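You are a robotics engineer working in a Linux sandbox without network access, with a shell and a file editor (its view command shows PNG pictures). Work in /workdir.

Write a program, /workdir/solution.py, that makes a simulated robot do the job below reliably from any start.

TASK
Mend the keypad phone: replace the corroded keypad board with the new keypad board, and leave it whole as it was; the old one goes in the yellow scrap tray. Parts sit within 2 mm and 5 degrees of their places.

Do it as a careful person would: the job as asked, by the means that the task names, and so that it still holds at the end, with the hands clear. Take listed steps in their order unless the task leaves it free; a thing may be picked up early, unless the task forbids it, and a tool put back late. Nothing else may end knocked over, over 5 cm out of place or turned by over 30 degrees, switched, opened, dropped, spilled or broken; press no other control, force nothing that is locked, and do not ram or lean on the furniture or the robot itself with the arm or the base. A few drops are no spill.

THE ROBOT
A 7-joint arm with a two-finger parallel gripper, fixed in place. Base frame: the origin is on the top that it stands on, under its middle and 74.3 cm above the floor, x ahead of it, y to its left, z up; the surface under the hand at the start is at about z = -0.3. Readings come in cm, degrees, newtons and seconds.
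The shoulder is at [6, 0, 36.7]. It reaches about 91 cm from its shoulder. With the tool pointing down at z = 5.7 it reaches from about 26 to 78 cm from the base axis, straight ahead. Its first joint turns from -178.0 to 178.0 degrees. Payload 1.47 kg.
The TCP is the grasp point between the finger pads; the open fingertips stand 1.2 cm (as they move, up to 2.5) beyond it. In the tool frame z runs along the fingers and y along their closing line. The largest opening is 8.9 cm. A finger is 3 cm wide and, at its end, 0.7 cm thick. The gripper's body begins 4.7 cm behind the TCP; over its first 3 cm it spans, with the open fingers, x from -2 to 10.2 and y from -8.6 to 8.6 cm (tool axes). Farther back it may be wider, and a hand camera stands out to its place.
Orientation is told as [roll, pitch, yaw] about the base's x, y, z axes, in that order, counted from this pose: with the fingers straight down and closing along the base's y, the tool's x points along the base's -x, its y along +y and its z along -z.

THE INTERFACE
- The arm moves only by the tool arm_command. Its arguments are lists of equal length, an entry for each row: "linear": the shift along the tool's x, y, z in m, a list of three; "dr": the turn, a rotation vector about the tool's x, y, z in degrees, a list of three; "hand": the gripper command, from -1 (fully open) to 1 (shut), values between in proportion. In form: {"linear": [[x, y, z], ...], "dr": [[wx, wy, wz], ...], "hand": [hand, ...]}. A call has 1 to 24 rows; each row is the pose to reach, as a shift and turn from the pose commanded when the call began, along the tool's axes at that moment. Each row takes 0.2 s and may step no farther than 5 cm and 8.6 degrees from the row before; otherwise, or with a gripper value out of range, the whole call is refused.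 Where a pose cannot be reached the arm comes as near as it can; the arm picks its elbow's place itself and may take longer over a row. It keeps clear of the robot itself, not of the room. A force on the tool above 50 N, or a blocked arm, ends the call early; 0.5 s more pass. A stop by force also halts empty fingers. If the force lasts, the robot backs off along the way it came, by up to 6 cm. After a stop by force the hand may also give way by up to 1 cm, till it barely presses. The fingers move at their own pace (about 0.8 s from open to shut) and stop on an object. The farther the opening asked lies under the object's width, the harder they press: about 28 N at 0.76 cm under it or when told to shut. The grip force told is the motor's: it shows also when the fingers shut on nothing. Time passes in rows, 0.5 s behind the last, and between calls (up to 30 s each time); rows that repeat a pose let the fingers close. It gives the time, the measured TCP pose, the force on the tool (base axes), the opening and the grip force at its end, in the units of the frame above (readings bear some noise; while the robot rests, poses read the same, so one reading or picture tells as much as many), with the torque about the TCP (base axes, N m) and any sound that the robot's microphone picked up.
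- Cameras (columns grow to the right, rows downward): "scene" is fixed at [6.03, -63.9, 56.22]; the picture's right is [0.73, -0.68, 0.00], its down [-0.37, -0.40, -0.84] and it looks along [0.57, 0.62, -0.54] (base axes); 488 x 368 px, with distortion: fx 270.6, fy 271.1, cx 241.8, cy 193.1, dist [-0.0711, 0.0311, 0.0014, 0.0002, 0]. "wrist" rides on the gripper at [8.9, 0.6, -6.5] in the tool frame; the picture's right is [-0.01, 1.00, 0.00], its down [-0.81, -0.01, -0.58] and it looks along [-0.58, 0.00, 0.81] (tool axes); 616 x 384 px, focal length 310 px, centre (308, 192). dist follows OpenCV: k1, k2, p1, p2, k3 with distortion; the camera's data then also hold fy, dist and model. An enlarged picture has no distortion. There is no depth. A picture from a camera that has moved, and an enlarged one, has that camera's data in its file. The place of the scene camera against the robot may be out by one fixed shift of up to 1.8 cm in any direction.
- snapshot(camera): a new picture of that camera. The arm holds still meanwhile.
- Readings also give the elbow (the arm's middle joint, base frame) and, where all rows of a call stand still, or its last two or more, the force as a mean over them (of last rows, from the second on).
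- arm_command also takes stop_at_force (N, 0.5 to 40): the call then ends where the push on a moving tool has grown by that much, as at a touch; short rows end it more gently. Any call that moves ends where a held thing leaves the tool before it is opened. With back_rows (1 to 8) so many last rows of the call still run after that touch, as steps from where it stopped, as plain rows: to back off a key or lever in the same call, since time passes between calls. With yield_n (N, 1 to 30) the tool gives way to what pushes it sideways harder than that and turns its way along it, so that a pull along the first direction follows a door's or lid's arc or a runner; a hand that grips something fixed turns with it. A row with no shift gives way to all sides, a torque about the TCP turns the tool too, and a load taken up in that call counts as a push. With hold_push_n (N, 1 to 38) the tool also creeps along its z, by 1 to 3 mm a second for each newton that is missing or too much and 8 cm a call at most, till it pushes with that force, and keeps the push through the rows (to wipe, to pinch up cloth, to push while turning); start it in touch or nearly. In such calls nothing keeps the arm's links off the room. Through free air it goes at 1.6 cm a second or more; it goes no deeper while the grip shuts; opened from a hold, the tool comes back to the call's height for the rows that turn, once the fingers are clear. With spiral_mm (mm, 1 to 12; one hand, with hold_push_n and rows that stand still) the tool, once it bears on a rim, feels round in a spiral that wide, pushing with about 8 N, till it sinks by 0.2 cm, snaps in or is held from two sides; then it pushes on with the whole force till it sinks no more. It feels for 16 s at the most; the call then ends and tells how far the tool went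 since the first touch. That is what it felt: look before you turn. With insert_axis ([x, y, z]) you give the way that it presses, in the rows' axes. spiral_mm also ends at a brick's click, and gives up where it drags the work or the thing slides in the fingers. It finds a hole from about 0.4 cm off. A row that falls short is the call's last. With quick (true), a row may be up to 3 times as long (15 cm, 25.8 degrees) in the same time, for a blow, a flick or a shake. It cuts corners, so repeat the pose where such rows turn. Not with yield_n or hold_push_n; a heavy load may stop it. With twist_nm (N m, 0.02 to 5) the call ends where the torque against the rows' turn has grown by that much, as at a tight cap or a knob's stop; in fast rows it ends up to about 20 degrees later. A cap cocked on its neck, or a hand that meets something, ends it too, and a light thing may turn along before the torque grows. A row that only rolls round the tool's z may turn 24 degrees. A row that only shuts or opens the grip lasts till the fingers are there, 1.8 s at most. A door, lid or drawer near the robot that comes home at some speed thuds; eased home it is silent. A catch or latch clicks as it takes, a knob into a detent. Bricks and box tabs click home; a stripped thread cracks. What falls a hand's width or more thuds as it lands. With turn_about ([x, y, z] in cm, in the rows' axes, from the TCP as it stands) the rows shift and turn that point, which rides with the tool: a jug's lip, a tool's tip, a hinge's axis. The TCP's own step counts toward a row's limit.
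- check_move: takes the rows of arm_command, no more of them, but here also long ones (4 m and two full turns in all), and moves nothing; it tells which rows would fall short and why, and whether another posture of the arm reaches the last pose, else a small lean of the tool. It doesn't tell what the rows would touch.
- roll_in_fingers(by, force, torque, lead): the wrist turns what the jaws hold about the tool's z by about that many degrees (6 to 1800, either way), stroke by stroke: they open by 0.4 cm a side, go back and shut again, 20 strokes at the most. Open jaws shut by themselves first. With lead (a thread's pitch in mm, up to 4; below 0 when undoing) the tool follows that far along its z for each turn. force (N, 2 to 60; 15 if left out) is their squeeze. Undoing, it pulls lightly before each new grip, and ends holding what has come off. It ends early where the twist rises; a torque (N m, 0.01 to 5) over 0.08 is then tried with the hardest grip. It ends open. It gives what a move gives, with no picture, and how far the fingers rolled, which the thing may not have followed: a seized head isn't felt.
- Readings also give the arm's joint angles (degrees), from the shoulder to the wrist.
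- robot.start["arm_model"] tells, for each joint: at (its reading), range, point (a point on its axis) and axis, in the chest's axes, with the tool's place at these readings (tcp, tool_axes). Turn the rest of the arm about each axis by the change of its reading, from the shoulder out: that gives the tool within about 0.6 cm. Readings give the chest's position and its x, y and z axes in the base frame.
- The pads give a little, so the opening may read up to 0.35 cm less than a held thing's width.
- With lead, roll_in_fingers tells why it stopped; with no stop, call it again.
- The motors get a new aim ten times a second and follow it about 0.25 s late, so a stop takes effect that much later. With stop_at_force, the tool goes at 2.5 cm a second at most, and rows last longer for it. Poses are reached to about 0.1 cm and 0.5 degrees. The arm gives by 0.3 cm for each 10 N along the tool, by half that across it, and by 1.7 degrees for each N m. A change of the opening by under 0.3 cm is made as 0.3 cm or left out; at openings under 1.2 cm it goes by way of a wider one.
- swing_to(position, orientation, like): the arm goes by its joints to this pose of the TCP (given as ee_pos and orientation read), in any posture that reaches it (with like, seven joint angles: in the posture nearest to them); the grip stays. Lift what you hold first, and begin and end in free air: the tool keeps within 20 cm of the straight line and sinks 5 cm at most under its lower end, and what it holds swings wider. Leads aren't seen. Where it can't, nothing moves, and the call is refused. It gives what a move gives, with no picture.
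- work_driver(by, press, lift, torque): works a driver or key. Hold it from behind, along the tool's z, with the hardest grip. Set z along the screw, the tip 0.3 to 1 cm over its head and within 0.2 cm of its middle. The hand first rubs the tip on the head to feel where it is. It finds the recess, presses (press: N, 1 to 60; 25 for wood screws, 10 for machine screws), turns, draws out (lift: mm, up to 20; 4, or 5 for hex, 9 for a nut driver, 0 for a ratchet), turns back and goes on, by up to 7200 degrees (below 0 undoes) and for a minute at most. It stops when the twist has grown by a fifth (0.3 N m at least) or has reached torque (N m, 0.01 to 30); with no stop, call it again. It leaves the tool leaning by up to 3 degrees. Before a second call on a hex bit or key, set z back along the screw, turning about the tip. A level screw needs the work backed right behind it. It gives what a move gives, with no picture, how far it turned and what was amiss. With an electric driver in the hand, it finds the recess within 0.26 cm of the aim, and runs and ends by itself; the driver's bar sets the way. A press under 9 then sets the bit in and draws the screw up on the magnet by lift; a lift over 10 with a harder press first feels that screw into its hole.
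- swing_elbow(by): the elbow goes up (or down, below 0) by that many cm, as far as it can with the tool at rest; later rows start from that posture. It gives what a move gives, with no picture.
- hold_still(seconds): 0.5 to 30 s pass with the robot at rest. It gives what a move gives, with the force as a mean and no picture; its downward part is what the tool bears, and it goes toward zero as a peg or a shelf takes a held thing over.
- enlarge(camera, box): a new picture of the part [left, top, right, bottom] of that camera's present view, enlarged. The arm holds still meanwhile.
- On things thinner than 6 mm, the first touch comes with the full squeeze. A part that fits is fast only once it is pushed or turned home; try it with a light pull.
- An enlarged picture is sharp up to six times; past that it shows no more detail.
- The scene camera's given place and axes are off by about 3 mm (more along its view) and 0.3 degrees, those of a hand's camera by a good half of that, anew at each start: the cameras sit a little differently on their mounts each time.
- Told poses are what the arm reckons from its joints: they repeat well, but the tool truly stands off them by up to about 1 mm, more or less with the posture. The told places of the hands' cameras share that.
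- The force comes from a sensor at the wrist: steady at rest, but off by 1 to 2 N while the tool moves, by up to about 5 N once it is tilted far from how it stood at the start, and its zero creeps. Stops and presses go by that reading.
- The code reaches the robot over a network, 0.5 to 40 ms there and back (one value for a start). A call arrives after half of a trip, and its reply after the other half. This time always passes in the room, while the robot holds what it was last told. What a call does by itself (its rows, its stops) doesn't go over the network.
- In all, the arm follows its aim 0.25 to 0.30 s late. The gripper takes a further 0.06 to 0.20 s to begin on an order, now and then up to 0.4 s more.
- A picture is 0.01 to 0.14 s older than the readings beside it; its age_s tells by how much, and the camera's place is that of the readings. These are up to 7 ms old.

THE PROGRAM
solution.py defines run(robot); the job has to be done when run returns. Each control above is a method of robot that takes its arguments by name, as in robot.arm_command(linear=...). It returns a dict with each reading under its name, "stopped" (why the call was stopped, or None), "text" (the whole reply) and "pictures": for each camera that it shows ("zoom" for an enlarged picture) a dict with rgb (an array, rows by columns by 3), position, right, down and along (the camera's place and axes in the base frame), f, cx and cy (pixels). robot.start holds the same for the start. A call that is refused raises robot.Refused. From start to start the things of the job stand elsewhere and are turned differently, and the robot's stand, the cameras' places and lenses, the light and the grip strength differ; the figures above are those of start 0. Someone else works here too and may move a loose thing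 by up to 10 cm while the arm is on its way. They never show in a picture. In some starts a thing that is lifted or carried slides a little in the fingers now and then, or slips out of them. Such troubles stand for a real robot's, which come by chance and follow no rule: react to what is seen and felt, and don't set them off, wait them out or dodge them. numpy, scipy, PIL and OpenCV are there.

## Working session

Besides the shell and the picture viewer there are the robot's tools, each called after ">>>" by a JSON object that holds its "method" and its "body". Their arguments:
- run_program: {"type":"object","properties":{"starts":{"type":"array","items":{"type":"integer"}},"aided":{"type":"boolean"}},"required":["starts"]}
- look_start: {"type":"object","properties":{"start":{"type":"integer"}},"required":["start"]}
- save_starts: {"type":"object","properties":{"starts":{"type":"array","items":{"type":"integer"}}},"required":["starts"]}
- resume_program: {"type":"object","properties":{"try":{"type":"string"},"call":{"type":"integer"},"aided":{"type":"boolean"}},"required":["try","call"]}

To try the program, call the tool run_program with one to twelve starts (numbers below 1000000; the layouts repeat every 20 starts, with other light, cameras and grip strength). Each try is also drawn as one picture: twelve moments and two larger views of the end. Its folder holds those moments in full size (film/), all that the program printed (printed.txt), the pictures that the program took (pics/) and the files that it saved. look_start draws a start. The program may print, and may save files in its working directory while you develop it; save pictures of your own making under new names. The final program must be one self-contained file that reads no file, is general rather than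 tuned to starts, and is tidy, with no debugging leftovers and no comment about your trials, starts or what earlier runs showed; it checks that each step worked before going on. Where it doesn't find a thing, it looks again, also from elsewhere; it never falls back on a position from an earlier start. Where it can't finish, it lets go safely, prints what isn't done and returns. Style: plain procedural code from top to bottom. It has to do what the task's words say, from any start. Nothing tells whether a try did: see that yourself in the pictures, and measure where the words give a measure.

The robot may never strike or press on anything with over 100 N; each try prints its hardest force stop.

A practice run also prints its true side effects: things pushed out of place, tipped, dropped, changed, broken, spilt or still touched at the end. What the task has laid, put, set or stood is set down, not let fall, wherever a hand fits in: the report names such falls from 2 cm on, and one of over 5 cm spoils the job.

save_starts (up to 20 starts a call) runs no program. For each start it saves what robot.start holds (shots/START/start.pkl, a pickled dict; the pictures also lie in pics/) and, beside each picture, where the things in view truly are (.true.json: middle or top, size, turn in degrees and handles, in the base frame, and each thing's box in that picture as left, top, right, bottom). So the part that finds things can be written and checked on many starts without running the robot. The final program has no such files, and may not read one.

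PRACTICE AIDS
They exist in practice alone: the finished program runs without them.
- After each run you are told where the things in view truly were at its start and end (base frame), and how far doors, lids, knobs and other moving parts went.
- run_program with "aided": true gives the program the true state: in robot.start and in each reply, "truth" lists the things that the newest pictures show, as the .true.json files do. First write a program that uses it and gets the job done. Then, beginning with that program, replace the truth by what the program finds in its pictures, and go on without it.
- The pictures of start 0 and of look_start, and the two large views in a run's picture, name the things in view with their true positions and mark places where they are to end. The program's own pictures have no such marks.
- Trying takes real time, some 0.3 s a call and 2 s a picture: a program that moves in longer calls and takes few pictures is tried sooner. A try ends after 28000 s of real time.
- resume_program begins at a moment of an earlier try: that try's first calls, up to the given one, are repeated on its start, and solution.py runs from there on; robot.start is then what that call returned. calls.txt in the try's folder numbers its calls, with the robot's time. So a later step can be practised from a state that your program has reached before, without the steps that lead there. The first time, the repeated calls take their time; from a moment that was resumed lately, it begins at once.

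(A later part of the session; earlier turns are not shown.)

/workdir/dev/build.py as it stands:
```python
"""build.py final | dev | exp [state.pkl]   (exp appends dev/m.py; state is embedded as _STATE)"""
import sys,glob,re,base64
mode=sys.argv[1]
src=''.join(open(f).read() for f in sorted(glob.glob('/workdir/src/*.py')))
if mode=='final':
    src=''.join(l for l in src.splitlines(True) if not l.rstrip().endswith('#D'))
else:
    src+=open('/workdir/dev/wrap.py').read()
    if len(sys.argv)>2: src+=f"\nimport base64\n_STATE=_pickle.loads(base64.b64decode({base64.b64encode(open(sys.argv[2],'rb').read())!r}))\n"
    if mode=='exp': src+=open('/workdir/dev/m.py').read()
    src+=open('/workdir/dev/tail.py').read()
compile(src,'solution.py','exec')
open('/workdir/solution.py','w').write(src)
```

>>> {"method": "resume_program", "body": {"try": "022_start7", "call": 150, "aided": true}}

```text
start 7: the program ran to its end; ended at 836 s after 586 calls; force stops 0; side effects: the hand isn't clear of kp domes; picture: runs/025_start7/film.png
truly, at the start (base frame, cm): new keypad board middle [39.9, -6.3, 1.0], turned -127.0 degrees; rubber keymat middle [49.1, 9.8, 2.6], turned -132.0 degrees; red front shell middle [51.0, 11.9, 2.3], turned -132.0 degrees; yellow scrap tray top [34.5, 15.0, 0.0], turned 180.0 degrees; yellow scrap tray middle [34.5, 15.0, 0.8], turned 180.0 degrees; circuit board mat middle [42.9, -8.5, 0.2], turned -127.0 degrees; spare parts mat middle [64.4, 25.5, 0.2], turned -132.0 degrees; keypad phone leaflet middle [72.0, -6.0, 13.6], turned -131.0 degrees
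truly, at the end (base frame, cm): new keypad board middle [39.9, -6.3, 1.0], turned -127.0 degrees; oblong earpiece middle [54.3, 15.6, 2.4], turned -132.0 degrees; small display middle [52.4, 13.5, 2.4], turned -132.0 degrees; white dome sheet middle [49.0, 9.7, 2.3], turned -133.0 degrees; rubber keymat middle [66.3, 28.3, 1.1], turned -132.0 degrees; red front shell middle [70.1, 20.3, 1.3], turned -132.0 degrees; corroded keypad board middle [51.0, 12.0, 2.4], turned -132.0 degrees; yellow scrap tray top [34.5, 15.0, 0.0], turned 180.0 degrees; yellow scrap tray middle [34.5, 15.0, 0.8], turned 180.0 degrees; circuit board mat middle [42.9, -8.5, 0.2], turned -127.0 degrees; spare parts mat middle [64.4, 25.5, 0.2], turned -132.0 degrees; keypad phone leaflet middle [72.0, -6.0, 13.6], turned -131.0 degrees; camera bezel middle [73.7, 36.6, 0.9], turned -132.0 degrees; copper heat plate middle [78.3, 32.2, 0.9], turned -132.0 degrees; narrow cover plate middle [81.3, 35.5, 0.9], turned -132.0 degrees; loudspeaker box middle [77.1, 40.4, 1.0], turned -132.0 degrees
```

```bash
cd /workdir && cat runs/025*/log.txt | cut -c1-170
```

```text
[159|1]   rehearsed 1 3.937 3.93
[171|3] 0.0 [-0.033  0.008] [0.017 0.17 ] H [0.026 0.012 0.001 0.2   0.   ] [0.002 0.   ] 0.7 3.93 0.1 0.1 [2.2, 2.3] [2.1, 2.6]
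[217|5] -0.02 [-0.036  0.058] [ 0.002 -0.033] H [ 0.008 -0.018 -0.049  0.2    0.   ] [-0.018  0.   ] 0.6 3.93 0.0 0.1 [2.2, 2.3] [2.1, 2.6]
[238|7] -0.04 [-0.021  0.014] [-0.001 -0.048] H [ 0.042 -0.028 -0.005  0.2   -0.   ] [-0.018 -0.   ] 1.4 3.93 0.4 0.1 [2.2, 2.3] [2.1, 2.6]
[264|9] -0.06 [-0.017  0.137] [0.001 0.015] H [-0.012 -0.068 -0.329  0.    -0.   ] [-0.018  0.   ] 2.3 3.93 0.4 0.6 [2.5, 2.9] [2.1, 2.6]
[279|11] -0.08 [-0.041  0.067] [-0.003  1.089] H [ 0.031 -0.078 -0.258 -0.     0.1  ] [-0.018  0.   ] 2.0 3.96 0.2 0.1 [2.2, 2.3] [2.1, 2.6]
[295|13] -0.11 [-0.038  0.154] [-0.035  0.089] H [ 0.023 -0.118 -0.146 -0.2   -0.1  ] [-0.058 -0.1  ] 2.4 3.96 0.6 0.2 [2.6, 3.0] [2.1, 2.6]
[336|15] -0.15 [-0.021  0.063] [0.033 0.015] H [ 0.016 -0.148  0.046  0.1   -0.1  ] [-0.068  0.   ] 3.3 3.96 0.6 0.0 [2.6, 2.9] [2.1, 2.6]
[360|17] 0.0 [-0.004 -0.109] [0.028 0.26 ] H [0.038 0.012 0.118 0.1   0.   ] [0.012 0.   ] 0.6 3.96 0.2 0.0 [2.2, 2.4] [2.1, 2.6]
[380|19] -0.02 [-0.031 -0.114] [0.027 0.254] H [ 0.051 -0.028  0.122  0.1   -0.   ] [-0.018 -0.4  ] 0.8 3.96 0.1 0.1 [2.2, 2.3] [2.1, 2.6]
[405|21] -0.04 [-0.016 -0.144] [0.024 0.285] H [ 0.03  -0.038  0.152  0.1   -0.   ] [-0.028 -0.   ] 1.2 3.96 0.1 0.1 [2.2, 2.3] [2.1, 2.6]
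[422|23] -0.06 [ 0.013 -0.058] [0.002 0.066] H [-0.008 -0.048  0.067  0.2    0.   ] [-0.028 -0.3  ] 1.2 3.96 0.3 0.1 [2.2, 2.3] [2.1, 2.6]
[438|25] -0.08 [-0.021 -0.107] [0.002 0.076] H [ 0.027 -0.068  0.115  0.2    0.1  ] [-0.038  0.1  ] 2.1 3.96 0.1 0.1 [2.2, 2.3] [2.1, 2.6]
[453|27] -0.11 [-0.026  0.039] [0.023 0.124] H [ 0.012 -0.118 -0.03  -0.1    0.1  ] [-0.148 -0.2  ] 0.8 3.99 0.7 0.3 [2.1, 3.0] [2.0, 3.3]
[465|29] -0.15 [-0.033  0.047] [-0.015 -0.961] H [ 0.038 -0.138 -0.138 -0.3   -0.1  ] [ 0.002 -0.4  ] 2.4 3.93 0.1 0.1 [2.2, 2.3] [2.1, 2.6]
[485|29]   rehearsed 5 3.877 3.89
[502|31] 0.0 [0.012 0.013] [ 0.001 -0.216] H [-0.032  0.002 -0.204  0.1    0.   ] [0.002 0.   ] 0.8 3.89 0.1 0.1 [2.2, 2.3] [2.1, 2.6]
[512|33] -0.02 [-0.013  0.013] [0.014 0.08 ] H [ 0.014 -0.008 -0.204  0.1    0.   ] [-0.008  0.   ] 1.1 3.93 0.9 0.1 [2.2, 2.4] [2.1, 2.6]
[534|35] -0.04 [-0.006 -0.059] [-0.005 -0.138] H [ 0.001 -0.048 -0.132  0.1    0.   ] [0.032 0.1  ] 2.9 3.93 0.7 0.1 [2.2, 2.4] [2.1, 2.6]
[572|37] -0.06 [-0.018 -0.15 ] [0.043 0.206] H [ 0.014 -0.068 -0.142  0.2    0.1  ] [0.062 0.3  ] 3.1 3.93 0.5 0.5 [2.2, 2.9] [2.0, 3.2]
[586|39] -0.08 [-0.056 -0.041] [-0.006 -1.251] H [ 0.08  -0.068 -0.15   0.2   -0.   ] [ 0.032 -0.   ] 3.4 3.89 0.8 0.1 [2.2, 2.4] [2.1, 2.6]
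[598|41] -0.11 [-0.056 -0.013] [-0.026 -0.596] H [ 0.07  -0.108 -0.179  0.2    0.   ] [-0.008  0.4  ] 3.7 3.89 0.6 0.1 [2.2, 2.8] [2.1, 2.6]
[608|43] -0.15 [0.002 0.031] [0.063 0.773] H [-0.01  -0.148 -0.222  0.1    0.1  ] [0.012 0.2  ] 3.9 3.93 1.0 0.1 [2.2, 2.3] [2.1, 2.6]
[621|45] 0.0 [-0.004  0.007] [0.04 0.62] H [ 0.005  0.002 -0.099 -0.2   -0.1  ] [ 0.032 -0.1  ] 1.5 3.89 0.2 0.1 [2.2, 2.3] [2.1, 2.6]
[639|47] -0.02 [-0.    -0.135] [0.05  0.295] H [ 0.022 -0.008  0.244  0.     0.1  ] [0.082 0.2  ] 3.7 3.89 0.1 0.1 [2.2, 2.3] [2.1, 2.6]
[667|49] -0.04 [-0.005 -0.043] [-0.023 -0.427] H [ 0.023 -0.028  0.051 -0.    -0.1  ] [ 0.012 -0.1  ] 1.9 3.89 0.3 0.0 [2.2, 2.3] [2.1, 2.6]
[693|51] -0.06 [-0.029  0.016] [0.013 0.076] H [-0.001 -0.048 -0.007  0.    -0.1  ] [0.022 0.   ] 2.7 3.93 1.3 0.1 [2.2, 2.3] [2.1, 2.6]
[703|53] -0.08 [-0.044 -0.009] [ 0.022 -0.256] H [ 0.031 -0.068  0.018  0.    -0.1  ] [ 0.022 -0.2  ] 3.3 3.89 0.5 0.0 [2.2, 2.4] [2.1, 2.6]
[721|55] -0.11 [0.002 0.201] [-0.051 -0.192] H [-0.035 -0.098 -0.193  0.    -0.1  ] [0.012 0.3  ] 3.5 3.89 0.4 0.0 [2.2, 2.4] [2.1, 2.6]
[734|57] -0.15 [-0.013  0.064] [0.061 0.227] H [ 0.018 -0.158 -0.055 -0.    -0.1  ] [ 0.052 -0.   ] 1.1 3.89 0.1 0.2 [2.2, 2.3] [2.1, 2.6]
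```

```bash
cd /workdir && ls && wc -l src/* dev/build.py dev/wrap.py && cat src/a_head.py src/b_const.py src/c_geom.py src/d_shapes.py src/d_table.py
```

```text
dev
pics
runs
shots
solution.py
src
start0
    9 src/a_head.py
   10 src/b_const.py
   57 src/c_geom.py
   87 src/d_shapes.py
   22 src/d_table.py
  203 src/e_vision.py
  120 src/f_motion.py
  134 src/g_find.py
   57 src/h_handle.py
   13 dev/build.py
   42 dev/wrap.py
  754 total
"""Mend the keypad phone: take it apart, swap its keypad board and rebuild it.

Lengths are in cm and angles in degrees. A pose is a 4 x 4 matrix in the base frame. A thing's
own frame lies under its middle, with x towards the keypad end of the phone and z up.
"""
import cv2
import numpy as np
from scipy.spatial.transform import Rotation


FULL_GAP = 8.9
SHOULDER_X = 6.0
TOOL_AXES = np.diag([-1.0, 1.0, -1.0])   # the tool's axes in the upright frame used for the hand
FAINT_EDGE = 2.0                         # grey levels a pixel
TIGHT = 0.04                             # how near a fitted edge lies to the pictured one
SEEN = 0.5                               # share of a model's edges that show that it is there
CRUISE = 4.6                             # height of the TCP over the phone's seam when carrying
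LOOKOUT_Z = 35.0
LOOKOUTS = [(20, 36), (15, 26), (20, 50), (50, 38), (-20, 40), (-20, 54), (50, 52), (80, 36)]

# ---------------------------------------------------------------- geometry

def pose(x=0.0, y=0.0, z=0.0, yaw=0.0, pitch=0.0, roll=0.0):
    frame = np.eye(4)
    frame[:3, :3] = Rotation.from_euler("xyz", [roll, pitch, yaw], degrees=True).as_matrix()
    frame[:3, 3] = x, y, z
    return frame


def angles(frame):
    """Yaw, pitch and roll of a pose."""
    return Rotation.from_matrix(frame[:3, :3]).as_euler("xyz", degrees=True)[::-1]


def tilt(frame):
    return np.degrees(np.arccos(np.clip(frame[2, 2], -1, 1)))


def level(frame, z=None):
    """The pose without its tilt, at another height if one is given."""
    return pose(frame[0, 3], frame[1, 3], frame[2, 3] if z is None else z, angles(frame)[0])


def raised(frame, by):
    return pose(z=by) @ frame


def relative(origin, frame):
    return np.linalg.inv(origin) @ frame


def apply(frame, points):
    return np.asarray(points) @ frame[:3, :3].T + frame[:3, 3]


def nudge(step):
    """The pose for a shift and a rotation vector in radians."""
    frame = pose(*step[:3])
    frame[:3, :3] = Rotation.from_rotvec(step[3:6]).as_matrix()
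    return frame


def offset(origin, frame):
    """The step for which origin @ nudge(step) is frame."""
    between = relative(origin, frame)
    return np.r_[between[:3, 3], Rotation.from_matrix(between[:3, :3]).as_rotvec()]


def wrap(angle):
    return (angle + 180.0) % 360.0 - 180.0


def tip_length(gap):
    """How far the fingertips stand beyond the TCP at this opening."""
    return np.sqrt(5.3 ** 2 - ((gap - 1.9) / 2) ** 2) - 2.78


# ---------------------------------------------------------------- edge models

def outline(x, y, z, length, width, corner=0.0, sign=0, wall=0.0, limit=99.0, pitch=0.16):
    """Points round a level, rounded rectangle: x, y, z, outward normal, sign, wall, limit.

    sign is 1 where the inside is brighter, -1 where it is darker and 0 where that varies. Where
    a side faces the camera, its foot, a wall's height lower, is the edge that shows. An edge is
    hidden if its side faces the camera by a slope over limit (away from it, for a limit below 0).
    """
    rows = []
    half = np.array([length, width]) / 2
    for quarter, normal in enumerate(np.array([(1, 0), (0, 1), (-1, 0), (0, -1)])):
        along = normal[::-1] * [-1, 1]
        straight = abs(along @ half) - max(corner, 0.05)
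        count = int(round(2 * straight / pitch))
        for index in range(count):
            shift = straight * ((2 * index + 1) / count - 1)
            rows.append(np.r_[normal * half + along * shift, normal])
        count = int(round(np.pi / 2 * corner / pitch))
        for index in range(count):
            angle = np.pi / 2 * (quarter + (index + 0.5) / count)
            out = np.array([np.cos(angle), np.sin(angle)])
            rows.append(np.r_[(normal + along) * (half - corner) + corner * out, out])
    return np.array([(x + px, y + py, z, nx, ny, sign, wall, limit) for px, py, nx, ny in rows])


def disc(x, y, z, radius, sign):
    return outline(x, y, z, 2 * radius, 2 * radius, radius, sign)


def scaled(model, scale, across=None):
    return model * [scale, across or scale, scale, 1, 1, 1, scale, 1]


def shifted(model, x, z):
    return model + [x, 0, z, 0, 0, 0, 0, 0]


def key_grid(x):
    return [(x + 0.8 * row, 1.1 * column) for row in range(-2, 3) for column in (-1, 0, 1)]


def shell_model():
    return np.vstack([outline(0, 0, 0.93, 11.2, 4.7, 0.53), outline(-2.2, 0, 0.95, 3.38, 2.98),
                      outline(-4.65, 0, 0.95, 0.16, 1.19), outline(2.94, 0, 0.95, 4.07, 3.36)])


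def keymat_model():
    base = outline(0, 0, 0.14, 4.6, 3.8, 0.06, wall=0.09)
    return np.vstack([outline(x, y, 0.45, 0.748, 1.04, 0.06, 1, limit=0.12)
                      for x, y in key_grid(0.2)] + [base[base[:, 0] < 2.0]])


def dome_model():
    return np.vstack([disc(x, y, 0.11, 0.25, 0) for x, y in key_grid(0.2)]
                     + [outline(0, 0, 0.08, 4.6, 3.81, 0, 1, wall=0.04)])


def display_model():
    return np.vstack([outline(-0.2, 0, 0.35, 3.4, 3.0, 0, -1), outline(1.86, 0, 0.35, 0.49, 1.8),
                      outline(0, 0, 0.33, 4.21, 3.4, 0.1, limit=0.01)])


def earpiece_model():
    return np.vstack([outline(0, 0, 0.35, 0.365, 1.0, 0.07, 1, pitch=0.08),
                      outline(0, 0, 0.32, 0.7, 1.41, 0.13, -1, wall=0.28, pitch=0.08)])


def board_model():
    brackets = outline(-2.0, 0, 0.32, 4.42, 3.65, 0, 1, wall=0.2)
    at_corners = (np.abs(brackets[:, 0] + 2.0) > 1.66) & (np.abs(brackets[:, 1]) > 1.27)
    return np.vstack([disc(x, y, 0.12, 0.265, 1) for x, y in key_grid(2.95)]
                     + [outline(0, 0, 0.1, 10.38, 4.0, 0.2, wall=0.03), brackets[at_corners],
                        outline(-4.64, 0, 0.265, 0.87, 1.61, 0, 1, wall=0.14)])


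def mat_model():
    pads = [outline(x, -0.33, 0, 3.32, 2.78, 0.5, 1) for x in (-3.75, 3.75)]
    bars = [outline(x, 7.7, 0, 0.77, 5.42, 0.1, 1) for x in (-3.75, 3.75)]
    return np.vstack(pads + bars + [outline(-2.76, -7.95, 0, 3.14, 2.39, 0.5, 1),
                                    outline(3.95, -7.95, 0, 0.45, 1.1, 0, 1)])


def tray_model():
    return np.vstack([outline(0, 0, 2.15, 13.9, 8.46, 0.8, wall=1.9),
                      outline(0, 0, 2.2, 13.4, 7.9, 0.6, pitch=0.4)])


# Each part at its nominal size. seat: x and z on the board (in the phone for the board and the
# shell). grip: x, fingertip height and pitch of the hand. width: between the gripped faces.
# room: how much wider the jaws open. squeeze: how much narrower they shut. rest: place on the mat.
PARTS = {
    "front shell": dict(model=shell_model(), size=(11.2, 4.7, 0.95), seat=(0, 0),
                        grip=(0, 0.16, 0), width=4.7, room=1.1, squeeze=0.9, rest=(0, 7.7, 0)),
    "keymat": dict(model=keymat_model(), size=(4.6, 3.8, 0.5), seat=(2.75, 0.22),
                   grip=(0.2, 0.2, 0), width=3.27, room=0.8, squeeze=0.08, rest=(-3.75, -0.33, 0)),
    "dome sheet": dict(model=dome_model(), size=(4.6, 3.8, 0.12), seat=(2.75, 0.12),
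                       grip=(0.1, -0.06, 0), width=3.8, room=0.7, squeeze=0.05,
                       rest=(3.75, -0.33, 0)),
    "display": dict(model=display_model(), size=(4.2, 3.4, 0.35), seat=(-2.0, 0.12),
                    grip=(0, 0.06, 0), width=3.4, room=0.8, squeeze=0.2, rest=(-2.76, -7.95, 0)),
    "earpiece": dict(model=earpiece_model(), size=(0.7, 1.4, 0.35), seat=(-4.64, 0.12),
                     grip=(1.15, 0.38, -11), width=1.4, room=0.6, squeeze=0.15,
                     rest=(1.0, -5.5, -0.8)),
    "old board": dict(model=board_model(), size=(10.4, 4.0, 0.3), seat=(0, 0.3),
                      grip=(0, -0.17, 0), width=4.0, room=0.7, squeeze=0.2),
}
PARTS["new board"] = PARTS["old board"]
```

```bash
cd /workdir && cat src/e_vision.py src/f_motion.py
```

```text
# ---------------------------------------------------------------- matching models to pictures

def project(view, points):
    local = apply(np.linalg.inv(view["camera"]), points)
    return view["centre"] + view["f"] * local[..., :2] / np.maximum(local[..., 2:], 0.5)


def on_plane(view, pixels, z):
    """Where the rays through these pixels meet the height z."""
    flat = (np.atleast_2d(pixels) - view["centre"]) / view["f"]
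    rays = np.c_[flat, np.ones(len(flat))] @ view["camera"][:3, :3].T
    eye = view["camera"][:3, 3]
    return eye + rays * ((z - eye[2]) / np.minimum(rays[:, 2:], -0.05))


def make_view(picture, hand, gap, correction):
    """A picture with its camera's pose and a mask of what the fingers leave free."""
    told = pose(*picture["position"])
    axes = np.c_[picture["right"], picture["down"], picture["along"]]
    told[:3, :3] = Rotation.from_matrix(axes).as_matrix()
    rgb = np.asarray(picture["rgb"], np.float32)
    view = {"rgb": rgb, "smooth": cv2.GaussianBlur(rgb, (0, 0), 0.8), "told": told,
            "camera": told @ correction, "hand": hand, "f": picture["f"],
            "centre": np.array([picture["cx"], picture["cy"]]) - 0.5,
            "free": np.ones(rgb.shape[:2], np.float32)}
    tip = -tip_length(gap)
    for side in (-1, 1):
        for thick, low in ((0.8, tip - 0.05), (1.5, tip + 1.4), (4.0, tip + 3.0)):
            corners = [(x, side * (gap / 2 + y), z) for x in (-1.7, 1.7)
                       for y in (-0.04, thick) for z in (low, 4.0)]
            hull = cv2.convexHull(project(view, apply(hand, corners)).astype(np.int32))
            cv2.fillConvexPoly(view["free"], hull, 0.0)
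    view["free"][[0, 1, -2, -1], :] = view["free"][:, [0, 1, -2, -1]] = 0
    return view


def sample(image, pixels):
    pixels = pixels.astype(np.float32)
    return cv2.remap(image, pixels[..., 0], pixels[..., 1], cv2.INTER_LINEAR)


def plan_view(view, frame, half, cell):
    """The picture laid into a pose's x-y plane, rows along y, and where it is valid."""
    ticks = np.arange(-int(half / cell), int(half / cell) + 1) * cell
    x, y = np.meshgrid(ticks, ticks)
    pixels = project(view, apply(frame, np.stack([x, y, 0 * x], -1)))
    per_cell = cell * view["f"] / np.linalg.norm(view["camera"][:3, 3] - frame[:3, 3])
    image = cv2.GaussianBlur(view["rgb"], (0, 0), max(0.5, 0.35 * per_cell))
    return sample(image, pixels), sample(view["free"], pixels) > 0.99


def seen_edges(model, frame, view):
    """A model's edge points as this view shows them, and which of them are in sight."""
    eye = apply(np.linalg.inv(frame), view["camera"][:3, 3])
    points = model[:, :3].copy()
    towards = eye - points
    facing = (towards[:, :2] * model[:, 3:5]).sum(1) / np.abs(towards[:, 2])
    points[:, 2] -= np.where(facing > 0, model[:, 6], 0.0)
    return points, facing * np.sign(model[:, 7]) < np.abs(model[:, 7])


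def search(view, model, guess, reach, swing, cell, count=1):
    """The best matches of a model in the plane of a guess, within a reach and a turn."""
    top = np.median(model[:, 2])
    radius = np.hypot(model[:, 0], model[:, 1]).max() + 0.5
    rim = int(radius / cell) + 1
    plane = guess @ pose(z=top)
    image, valid = plan_view(view, plane, (rim + int(reach / cell) + 1.5) * cell, cell)
    image = cv2.GaussianBlur(image, (0, 0), 0.8)
    valid = cv2.erode(valid.astype(np.uint8), np.ones((5, 5), np.uint8)).astype(np.float32)
    gx, gy = (cv2.Sobel(image, cv2.CV_32F, a, 1 - a) / 8 for a in (1, 0))
    bx, by = (cv2.Sobel(image.max(2), cv2.CV_32F, a, 1 - a) / 8 for a in (1, 0))
    xx, yy, xy = (gx * gx).mean(2), (gy * gy).mean(2), (gx * gy).mean(2)
    signed = valid / np.sqrt(bx * bx + by * by + FAINT_EDGE ** 2)
    either = valid / (xx + yy + FAINT_EDGE ** 2)
    field = np.dstack([bx * signed, by * signed, (xx - yy) * either, 2 * xy * either])
    eye = apply(np.linalg.inv(plane), view["camera"][:3, 3])
    steps = int(np.ceil(swing / min(6.0, np.degrees(1.5 * cell / radius))))
    found = []
    for yaw in np.linspace(-swing, swing, 2 * steps + 1):
        turn = pose(yaw=yaw)
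        points, shown = seen_edges(model, guess @ turn, view)
        points = apply(turn, points[shown] - [0, 0, top])
        flat = eye[:2] + (points[:, :2] - eye[:2]) * eye[2] / (eye[2] - points[:, 2:])
        col, row = np.clip(np.round(flat / cell).astype(int) + rim, 0, 2 * rim).T
        nx, ny = (model[shown, 3:5] @ turn[:2, :2].T).T
        sign = model[shown, 5]
        marks = np.c_[-sign * nx, -sign * ny, (sign == 0) * (nx * nx - ny * ny),
                      (sign == 0) * 2 * nx * ny, np.ones(len(sign))]
        stamp = np.zeros((2 * rim + 1, 2 * rim + 1, 5), np.float32)
        np.add.at(stamp, (row, col), marks)
        in_sight = cv2.matchTemplate(valid, stamp[..., 4].copy(), cv2.TM_CCORR)
        score = cv2.matchTemplate(field, stamp[..., :4].copy(), cv2.TM_CCORR)
        score /= np.maximum(in_sight, 0.6 * len(sign))
        for _ in range(count):
            _, best, _, (u, v) = cv2.minMaxLoc(score)
            middle = (len(score) - 1) / 2
            found.append((best, guess @ pose((u - middle) * cell, (v - middle) * cell, 0, yaw)))
            cv2.circle(score, (u, v), 5, -1.0, -1)
    matches = []
    for best, frame in sorted(found, key=lambda match: -match[0]):
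        apart = (offset(other, frame) for _, other in matches)
        if all(np.hypot(*step[:2]) + abs(step[5]) * radius > 6 * cell for step in apart):
            matches.append((best, frame))
            if len(matches) == count:
                break
    return matches


def edge_errors(view, model, frame, window):
    """Look across each model edge, by up to a window, for the edge in the picture.

    Gives the model points in sight, how far off each is (cm, across the line of sight), how
    that changes as the point moves (base axes), and how clear its edge is (0 to 1).
    """
    points, shown = seen_edges(model, frame, view)
    world = apply(frame, points)
    pixels = project(view, world)
    shown &= sample(view["free"], pixels[None])[0] > 0.99
    if not shown.any():
        return np.zeros((0, 3)), np.zeros(0), np.zeros((0, 3)), np.zeros(0)
    model, points, world, pixels = model[shown], points[shown], world[shown], pixels[shown]
    slopes = np.stack([project(view, world + 1e-3 * axis) - pixels for axis in np.eye(3)], 2) * 1e3
    outward = np.einsum("nij,nj->ni", slopes, model[:, 3:5] @ frame[:3, :2].T)
    along = np.einsum("nij,nj->ni", slopes, (model[:, [4, 3]] * [-1, 1]) @ frame[:3, :2].T)
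    along /= np.linalg.norm(along, axis=1, keepdims=True)
    across = along[:, ::-1] * [1, -1]
    across *= np.sign((across * outward).sum(1, keepdims=True))
    per_cm = view["f"] / np.linalg.norm(world.mean(0) - view["camera"][:3, 3])
    half = max(2.0, window * per_cm)
    ticks = np.arange(-int(2 * half) - 3, int(2 * half) + 4) / 2
    lines = pixels[:, None] + ticks[:, None] * across[:, None]
    profile = np.mean([sample(view["smooth"], lines + shift * along[:, None])
                       for shift in np.linspace(-0.03, 0.03, 3) * per_cm], 0)
    change = profile[:, :-2] - profile[:, 2:]
    darker = profile[:, :-2].max(2) - profile[:, 2:].max(2)
    strength = np.sqrt((change ** 2).mean(2)) * (darker * model[:, 5:6] >= 0)
    before, middle, after = strength[:, :-2], strength[:, 1:-1], strength[:, 2:]
    ticks = ticks[2:-2]
    peaks = (middle > before) & (middle >= after) & (sample(view["free"], lines)[:, 2:-2] > 0.99)
    best = np.argmax(peaks * np.sqrt(middle) * np.exp(-0.7 * (ticks / half) ** 2), 1)
    at = np.arange(len(best)), best
    bend = np.minimum(before[at] - 2 * middle[at] + after[at], -1e-6)
    error = ticks[best] + np.clip(0.25 * (before[at] - after[at]) / bend, -0.25, 0.25)
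    clear = peaks[at] * np.clip(middle[at] / FAINT_EDGE - 0.4, 0, 1)
    return points, error / per_cm, np.einsum("ni,nij->nj", across, slopes) / per_cm, clear


def pose_slopes(points, slopes, frame):
    local = slopes @ frame[:3, :3]
    return np.c_[local, np.cross(points, local)]


def robust_step(slopes, errors, clear, window, drift, spread):
    """Least squares that discounts stray edges and holds on to a prior."""
    step = np.zeros(len(spread))
    for width in np.array([1.0, 0.6, 0.4, 0.3]) * window:
        weight = clear / (1 + ((errors - slopes @ step) / width) ** 2) ** 2 / window ** 2
        normal = slopes.T @ (slopes * weight[:, None]) + np.diag(spread ** -2.0)
        step = np.linalg.solve(normal, slopes.T @ (weight * errors) - drift / spread ** 2)
    return step


def fit(views, model, start, spread, window=0.15):
    """Refine a pose on one or more views; the score is the share of edges that are found."""
    spread = np.r_[spread[:3], np.radians(spread[3:])]
    frame = start
    for width in np.geomspace(window, TIGHT, 6):
        parts = [edge_errors(view, model, frame, width) for view in views]
        points, errors, slopes, clear = map(np.concatenate, zip(*parts))
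        slopes = pose_slopes(points, slopes, frame)
        step = robust_step(slopes, errors, clear, width, offset(start, frame), spread)
        frame = frame @ nudge(step)
    due = sum(seen_edges(model, frame, view)[1].sum() for view in views)
    hits = clear * np.exp(-((errors - slopes @ step) / (0.6 * TIGHT)) ** 2)
    return frame, hits.sum() / max(len(hits), 0.4 * due)


def calibrate(views, model, frame, scale):
    """Solve for a thing's pose and size together with the hand camera's mounting error."""
    spread = np.array([5, 5, 5, 0.003, 0.003, 1, 0.2, 0.3, 0.3, 0.3, 0.006, 0.006, 0.006])
    correction = np.eye(4)
    own = [view["found"] for view in views]
    for width in np.geomspace(0.2, TIGHT, 8):
        rows = []
        for view, first in zip(views, own):
            view["camera"] = view["told"] @ correction
            seen = frame if first is None else first
            points, errors, slopes, clear = edge_errors(view, scaled(model, scale), seen, width)
            world = apply(frame, points)
            errors = errors + ((apply(seen, points) - world) * slopes).sum(1)
            in_camera = apply(np.linalg.inv(view["camera"]), world)
            growth = (slopes * (world - frame[:3, 3])).sum(1) / scale
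            rows.append((np.c_[pose_slopes(points, slopes, frame), growth,
                               -pose_slopes(in_camera, slopes, view["camera"])], errors, clear))
        drift = np.r_[offset(level(frame), frame), scale - 1, offset(np.eye(4), correction)]
        width = width if own[0] is None else 0.6
        step = robust_step(*map(np.concatenate, zip(*rows)), width, drift, spread)
        frame, scale, correction = frame @ nudge(step), scale + step[6], correction @ nudge(step[7:])
        own = [None] * len(views)
    return frame, scale, correction



# ---------------------------------------------------------------- moving the arm

def hand_pose(reading):
    return pose(*reading["ee_pos"], *reading["orientation"][::-1])


def connect(robot):
    """All that is known of the arm: its commanded pose and opening, readings and camera."""
    hand = hand_pose(robot.start)
    arm = {"robot": robot, "aim": hand, "gap": robot.start["finger_gap"], "reading": robot.start,
           "correction": np.eye(4)}
    arm["lens"] = look(arm)
    return arm


def bearing(frame):
    return np.degrees(np.arctan2(frame[1, 3], frame[0, 3] - SHOULDER_X))


def wrist_angle(hand):
    """About where the last joint stands for this pose of the hand."""
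    return wrap(bearing(hand) - angles(hand)[0] - 180.0)


def rows_for(arm, path):
    steps = np.array([offset(arm["aim"], frame) for frame in path])
    return {"linear": (steps[:, :3] @ TOOL_AXES / 100).tolist(),
            "dr": np.degrees(steps[:, 3:] @ TOOL_AXES).tolist(),
            "hand": [float(np.clip(1 - 2 * arm["gap"] / FULL_GAP, -1, 1))] * len(path)}


def follow(arm, path, **options):
    """Run through a list of poses; tells whether the last one was reached without a stop."""
    for first in range(0, len(path), 24):
        part = path[first:first + 24]
        reading = arm["reading"] = arm["robot"].arm_command(**rows_for(arm, part), **options)
        if "out of reach" in reading["text"]:
            arm["aim"] = hand_pose(reading)
            return False
        if reading["stopped"]:
            here = hand_pose(reading)
            near = min([arm["aim"]] + part, key=lambda frame: np.abs(frame - here).sum())
            arm["aim"] = pose(*(here - near)[:3, 3]) @ near
            return False
        arm["aim"] = part[-1]
    return True


def glide(arm, target, step=3.0, **options):
    """Move in a line, easing in and out, and turn the way that the wrist's range allows."""
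    start, end = (np.r_[frame[:3, 3], angles(frame)] for frame in (arm["aim"], target))
    change = end - start
    change[3] = (bearing(target) - wrist_angle(target)
                 - bearing(arm["aim"]) + wrist_angle(arm["aim"]))
    rows = max(np.linalg.norm(change[:3]) / step, np.linalg.norm(change[3:]) / 7.0)
    shares = (1 - np.cos(np.linspace(0, np.pi, int(np.pi / 2 * rows) + 2)[1:])) / 2
    return follow(arm, [pose(*(start + share * change)) for share in shares], **options)


def swing(arm, target):
    """Go by the joints, into the posture with the elbow up."""
    arm["reading"] = arm["robot"].swing_to(
        position=target[:3, 3].tolist(), orientation=angles(target)[::-1].tolist(),
        like=[bearing(target), 0, 0, 110, 0, 60, wrist_angle(target)])
    arm["aim"] = target


def set_gap(arm, gap):
    arm["gap"] = gap
    follow(arm, [arm["aim"]] * 4)


def rest(arm):
    arm["reading"] = arm["robot"].hold_still(seconds=0.5)


def settle(arm, target, across=0.03, height=0.05, lean=0.4, tries=30):
    """Hop on the spot until the hand, which lands a little differently each time, is in place."""
    glide(arm, target, step=0.6)
    limits = np.r_[across, across, height, np.radians([lean, 0.5, 0.3])]
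    for attempt in range(tries):
        miss = offset(hand_pose(arm["reading"]), target)
        if np.all(np.abs(miss) < limits * (1 + (attempt / tries) ** 2)):
            break
        better = target @ nudge(miss * [0.4, 0.4, 0.4, 0.25, 0.25, 0.25])
        follow(arm, [raised(better, 0.2), better])
        arm["aim"] = target


def touch(arm, depth, force=2.0):
    """Sink by up to this depth; tells whether the tool met something."""
    count = int(depth / 0.1) + 1
    path = [raised(arm["aim"], -depth * (row + 1) / count) for row in range(count)]
    return not follow(arm, path, stop_at_force=force)


def look(arm, points=None):
    """A view from the hand camera at rest, enlarged on these points if any are given."""
    rest(arm)
    hand = hand_pose(arm["reading"])
    if points is None:
        picture = arm["robot"].snapshot(camera="wrist")["pictures"]["wrist"]
    else:
        lens = arm["lens"]
        size = np.array(lens["free"].shape[::-1])
        pixels = project(lens, apply(lens["hand"] @ np.linalg.inv(hand), points))
        half = size / 2 * np.clip(((np.ptp(pixels, axis=0) + 20) / size).max(), 1 / 6, 0.9)
        middle = np.clip((pixels.min(0) + pixels.max(0)) / 2, half, size - half)
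        box = np.r_[middle - half, middle + half].round().astype(int).tolist()
        picture = arm["robot"].enlarge(camera="wrist", box=box)["pictures"]["zoom"]
    return make_view(picture, hand, arm["reading"]["finger_gap"], arm["correction"])


def raise_elbow(arm):
    """Restore the usual posture, as the arm's small errors of place change with the posture."""
    log('elbow before', arm["reading"]["joint angles"]) #D
    arm["reading"] = arm["robot"].swing_elbow(by=20)
    brief(arm, str(arm["reading"]["joint angles"])) #D
```

```bash
cd /workdir && cat src/g_find.py src/h_handle.py dev/build.py dev/wrap.py
```

```text
# ---------------------------------------------------------------- finding things

def corners(frame, size, margin=0.0):
    return apply(frame, [(x * (size[0] / 2 + margin), y * (size[1] / 2 + margin), z * size[2])
                         for x in (-1, 1) for y in (-1, 1) for z in (0, 1)])


def extent(model):
    return np.abs(model[:, :3]).max(0) * [2, 2, 1]


def best_matches(view, models, guesses, reach, swing, cell, count=1):
    found = [(score, frame, model) for model in models for guess in guesses
             for score, frame in search(view, model, guess, reach, swing, cell, count)]
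    return sorted(found, key=lambda match: -match[0])


def colour_of(view, frame, model):
    """The name of the colour that most of a thing's top has."""
    length, width, _ = extent(model)
    x, y = np.meshgrid(np.linspace(-0.45, 0.45, 25) * length, np.linspace(-0.45, 0.45, 13) * width)
    points = apply(frame, np.stack([x, y, 0 * x + np.median(model[:, 2])], -1))
    red, green, blue = sample(view["rgb"], project(view, points)).reshape(-1, 3).T + 5
    shares = {"red": (red > 1.3 * green) & (blue > 0.75 * green),
              "yellow": (green > 1.3 * blue) & (green > 0.6 * red) & (red > 0.95 * green),
              "green": (green > 1.25 * red) & (green > 1.15 * blue)}
    name = max(shares, key=lambda key: shares[key].mean())
    return name if shares[name].mean() > 0.25 else None


def hunt(arm, name, colour, models, guess, turn, least):
    """Search from high above, from one lookout after another; gives the pose and its model."""
    lookouts = [pose(SHOULDER_X, yaw=angle) @ pose(radius, 0, LOOKOUT_Z, 180, 35)
                for angle, radius in LOOKOUTS]
    for lookout in lookouts:
        if np.abs(lookout - arm["aim"]).max() > 1:
            glide(arm, raised(arm["aim"], LOOKOUT_Z + 3 - arm["aim"][2, 3]))
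            swing(arm, lookout)
        view = look(arm)
        under = pose(*view["camera"][:2, 3], guess[2, 3], angles(guess)[0])
        middling = models[len(models) // 2]
        for rough, frame, _ in best_matches(view, [middling], [under], 32, turn, 0.25, 3):
            close = look(arm, corners(frame, extent(middling), 2.5))
            score, frame, model = best_matches(close, models, [frame], 1.2, 5, 0.08)[0]
            log('hunt', name, round(rough, 2), round(score, 2), P(frame)[:4], colour_of(close, frame, model)) #D
            if score > least and colour_of(close, frame, model) == colour:
                return frame, model
    raise RuntimeError(f"the {name} was not found")


def facing(*frames):
    """No turn or a half turn: the one that keeps the wrist nearer its middle at these poses."""
    return min(pose(), pose(yaw=180),
               key=lambda turn: max(abs(wrist_angle(frame @ turn)) for frame in frames))


def travel(arm, target, step=3.0):
    """Go to a pose, passing over the phone and keeping off tall things round the work."""
    phone = arm["phone"]
    if arm["aim"][2, 3] > phone[2, 3] + 22:
        above = pose(*phone[:2, 3], arm["aim"][2, 3], bearing(phone) + 180)
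        swing(arm, above)
        glide(arm, level(above, phone[2, 3] + 14))
    height = max(phone[2, 3] + CRUISE, target[2, 3])
    legs = [raised(arm["aim"], max(0, phone[2, 3] + CRUISE - arm["aim"][2, 3])),
            raised(target, height - target[2, 3]), target]
    if np.linalg.norm((target - arm["aim"])[:2, 3]) < 1:
        legs = [target]
    for leg in legs:
        if np.abs(leg - arm["aim"]).max() > 0.01 and not glide(arm, leg, step):
            return False
    return True


def find_phone(arm):
    """Find the phone, and learn from it the size of the parts and how the camera is mounted."""
    sizes = [scaled(shell_model(), size) for size in np.linspace(0.91, 1.09, 7)]
    arm["phone"], model = hunt(arm, "phone", "red", sizes, pose(z=1.8), 180, 0.7)
    scale = extent(model)[0] / extent(shell_model())[0]
    rough = arm["phone"]
    hands = [rough @ pose(yaw=90 * quarter) for quarter in range(4)]
    views = []
    for index, hand in enumerate(sorted(hands, key=wrist_angle)):
        hand = hand @ pose(yaw=wrist_angle(hand) - np.clip(wrist_angle(hand), -140, 140))
        for height in (16, 7) if index % 2 == 0 else (7, 16):
            travel(arm, raised(hand, height))
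            view = look(arm, corners(rough, extent(model), 0.5 if views else 2.0))
            guesses = [raised(rough, z) for z in ((0,) if views else np.linspace(-1.5, 1.5, 7))]
            _, found, model = best_matches(view, [model], guesses, 1.5, 4, 0.07)[0]
            rough, score = fit([view], model, found, [1, 1, 1, 0.5, 0.5, 10])
            log('cal', round(score, 2), P(rough)) #D
            view["found"] = rough
            if score > SEEN:
                views.append(view)
    if len(views) < 5:
        raise RuntimeError("the phone could not be measured")
    phone, arm["scale"], correction = calibrate(views, shell_model(), level(rough), scale)
    arm["phone"] = level(phone)
    error = feel_shell(arm) - phone[2, 3]
    log('CAL', P(phone), arm["scale"], P(correction), 'touch', error) #D
    told = views[0]["told"]
    arm["correction"] = relative(told, raised(told @ correction, error))
    arm["phone"] = raised(arm["phone"], error)


def over_shell(arm):
    """Bring the fingertips just over the shell's two long edges, clear of the keys and window."""
    set_gap(arm, 3.3 * arm["scale"])
    top = PARTS["front shell"]["size"][2] * arm["scale"] + tip_length(arm["gap"])
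    hand = arm["phone"] @ pose(x=-0.7 * arm["scale"], z=top) @ facing(arm["phone"])
    travel(arm, raised(hand, 1.2))
    raise_elbow(arm)
    return top


def feel_shell(arm):
    """The height of the foot of the shell on the phone, by a light touch on its top."""
    top = over_shell(arm)
    if not touch(arm, 2.2):
        raise RuntimeError("the shell was not felt where it was seen")
    rest(arm)
    brief(arm, 'felt') #D
    height = arm["reading"]["ee_pos"][2] - top
    glide(arm, raised(arm["aim"], 2))
    return height


def find_mat(arm):
    """The pose of the tops of the spare mat's rests, and how the mat is stretched."""
    sizes = np.linspace(0.925, 1.075, 5)
    models = [scaled(mat_model(), x, y) for x in sizes for y in sizes]
    return hunt(arm, "spare mat", None, models, raised(arm["phone"], -0.9), 12, 0.6)


# ---------------------------------------------------------------- handling parts

def sized_parts(scale):
    """The table of parts at the size that they have here."""
    parts = {}
    for name, part in PARTS.items():
        x, height, pitch = part["grip"]
        width = part["width"] * scale
        parts[name] = dict(
            part, name=name, model=scaled(part["model"], scale), width=width,
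            size=np.multiply(part["size"], scale),
            seat=pose(part["seat"][0] * scale, 0, part["seat"][1] * scale),
            grip=pose(x, 0, height, 0, pitch) @ pose(z=tip_length(width)))
    return parts


def measure(views, model, guess, reach=0.8, turn=8):
    """A thing's pose near a guess. It keeps the guess's height and tilt unless it plainly differs."""
    size = extent(model)[:2].max()
    found = search(views[-1], model, guess, reach, turn, 0.03 if size < 6 else 0.05, 3)
    flat, flat_score = max((fit(views, model, frame, [1, 1, 1e-3, 0.01, 0.01, 10])
                            for _, frame in found), key=lambda match: match[1])
    free, free_score = fit(views, model, flat, [1, 1, 0.5, 5, 5, 10])
    step = offset(flat, free)
    log('  measure', P(relative(guess, flat))[[0,1,3]], round(flat_score, 2), 'free', P(relative(flat, free)), round(free_score, 2)) #D
    if size > 2 and free_score > flat_score + 0.05 and abs(step[2]) + np.hypot(*step[3:5]) * size / 2 > 0.14:
        return free, free_score
    return flat, flat_score


def inspect(arm, part, guess, heights=(5.5,)):
    """Look closely at where a part is thought to lie."""
    views = []
    for height in heights:
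        travel(arm, raised(level(guess), height) @ part["turn"])
        views.append(look(arm, corners(guess, part["size"], 0.8)))
    return measure(views, part["model"], guess)


def in_hand(arm, part, held):
    """How a part sits in the hand, given how it should; None if it is not there."""
    view = look(arm, corners(hand_pose(arm["reading"]) @ held, part["size"], 0.8))
    frame, score = measure([view], part["model"], view["hand"] @ held, 0.5)
    return relative(view["hand"], frame) if score > SEEN else None


def rehearse_grip(arm, wide, narrow):
    """The jaws stop in steps that shift with each full opening: find steps that suit a soft part."""
    for attempt in range(20):
        set_gap(arm, wide)
        set_gap(arm, narrow)
        if abs(arm["reading"]["finger_gap"] - narrow) < 0.018 + 0.001 * attempt:
            break
        set_gap(arm, FULL_GAP - 0.13 * attempt)
    log('  rehearsed', attempt, round(narrow, 3), arm["reading"]["finger_gap"]) #D
"""build.py final | dev | exp [state.pkl]   (exp appends dev/m.py; state is embedded as _STATE)"""
import sys,glob,re,base64
mode=sys.argv[1]
src=''.join(open(f).read() for f in sorted(glob.glob('/workdir/src/*.py')))
if mode=='final':
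    src=''.join(l for l in src.splitlines(True) if not l.rstrip().endswith('#D'))
else:
    src+=open('/workdir/dev/wrap.py').read()
    if len(sys.argv)>2: src+=f"\nimport base64\n_STATE=_pickle.loads(base64.b64decode({base64.b64encode(open(sys.argv[2],'rb').read())!r}))\n"
    if mode=='exp': src+=open('/workdir/dev/m.py').read()
    src+=open('/workdir/dev/tail.py').read()
compile(src,'solution.py','exec')
open('/workdir/solution.py','w').write(src)


# ================================================================ development wrapper
import pickle as _pickle
np.set_printoptions(precision=3, suppress=True, linewidth=170)
_N = {'n': 0, 'tag': 'x', 'calls': 0, 'truth': {}}
def P(f): return np.r_[f[:3, 3], angles(f)]
def tag(t): _N['tag'] = t
def log(*a):
    with open('log.txt', 'a') as f: print(f"[{_N['calls']}|{_N['n']}]", *a, file=f)
def brief(arm, t=''):
    r = arm['reading']
    extra = [l[:90] for l in r['text'].split('\n') if l.split(':')[0] not in ('t','ee_pos','orientation','ft_force','torque','finger_gap','grasp_force','joint angles','elbow','chest position','chest axes',"joints allow a turn about the tool's z of", 'mean force')]
    log(t, r['ee_pos'], r['orientation'], 'F', r['ft_force'], 'gap', r['finger_gap'], 'grip', r['grasp_force'], extra)
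_make_view = make_view
def make_view(picture, hand, gap, correction):
    _N['n'] += 1
    _pickle.dump(dict(picture=picture, hand=hand, gap=gap, correction=correction, truth=dict(_N['truth']), call=_N['calls']), open(f"{_N['n']:03d}_{_N['tag']}.pkl", 'wb'))
    return _make_view(picture, hand, gap, correction)
class _Spy:
    def __init__(self, robot):
        self._r = robot; self._note(robot.start)
    def _note(self, r):
        if isinstance(r, dict) and r.get('truth'):
            t = r['truth']; t = t.get('things', t) if isinstance(t, dict) else t
            _N['truth'].update({x['name']: x for x in t})
    def __getattr__(self, k):
        v = getattr(self._r, k)
        if k in ('start', 'Refused'): return v
        def call(**kw):
            r = v(**kw); _N['calls'] += 1; self._note(r); return r
        return call
def true_pose(name):
    t = _N['truth'][name]; return t
def show_truth(*words):
    for k, t in _N['truth'].items():
        if any(w in k for w in words): log('   TRUE', *t.values())
def checkpoint(arm, name):
    _pickle.dump({**{k: v for k, v in arm.items() if k not in ('robot', 'lens', 'reading')}, '_calls': _N['calls']}, open(f"state_{name.replace(' ','_')}_{_N['calls']}.st", 'wb'))
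def restore(robot):
    _N['calls'] = _STATE['_calls']
    arm = connect(robot); arm.update(_STATE); return arm
```

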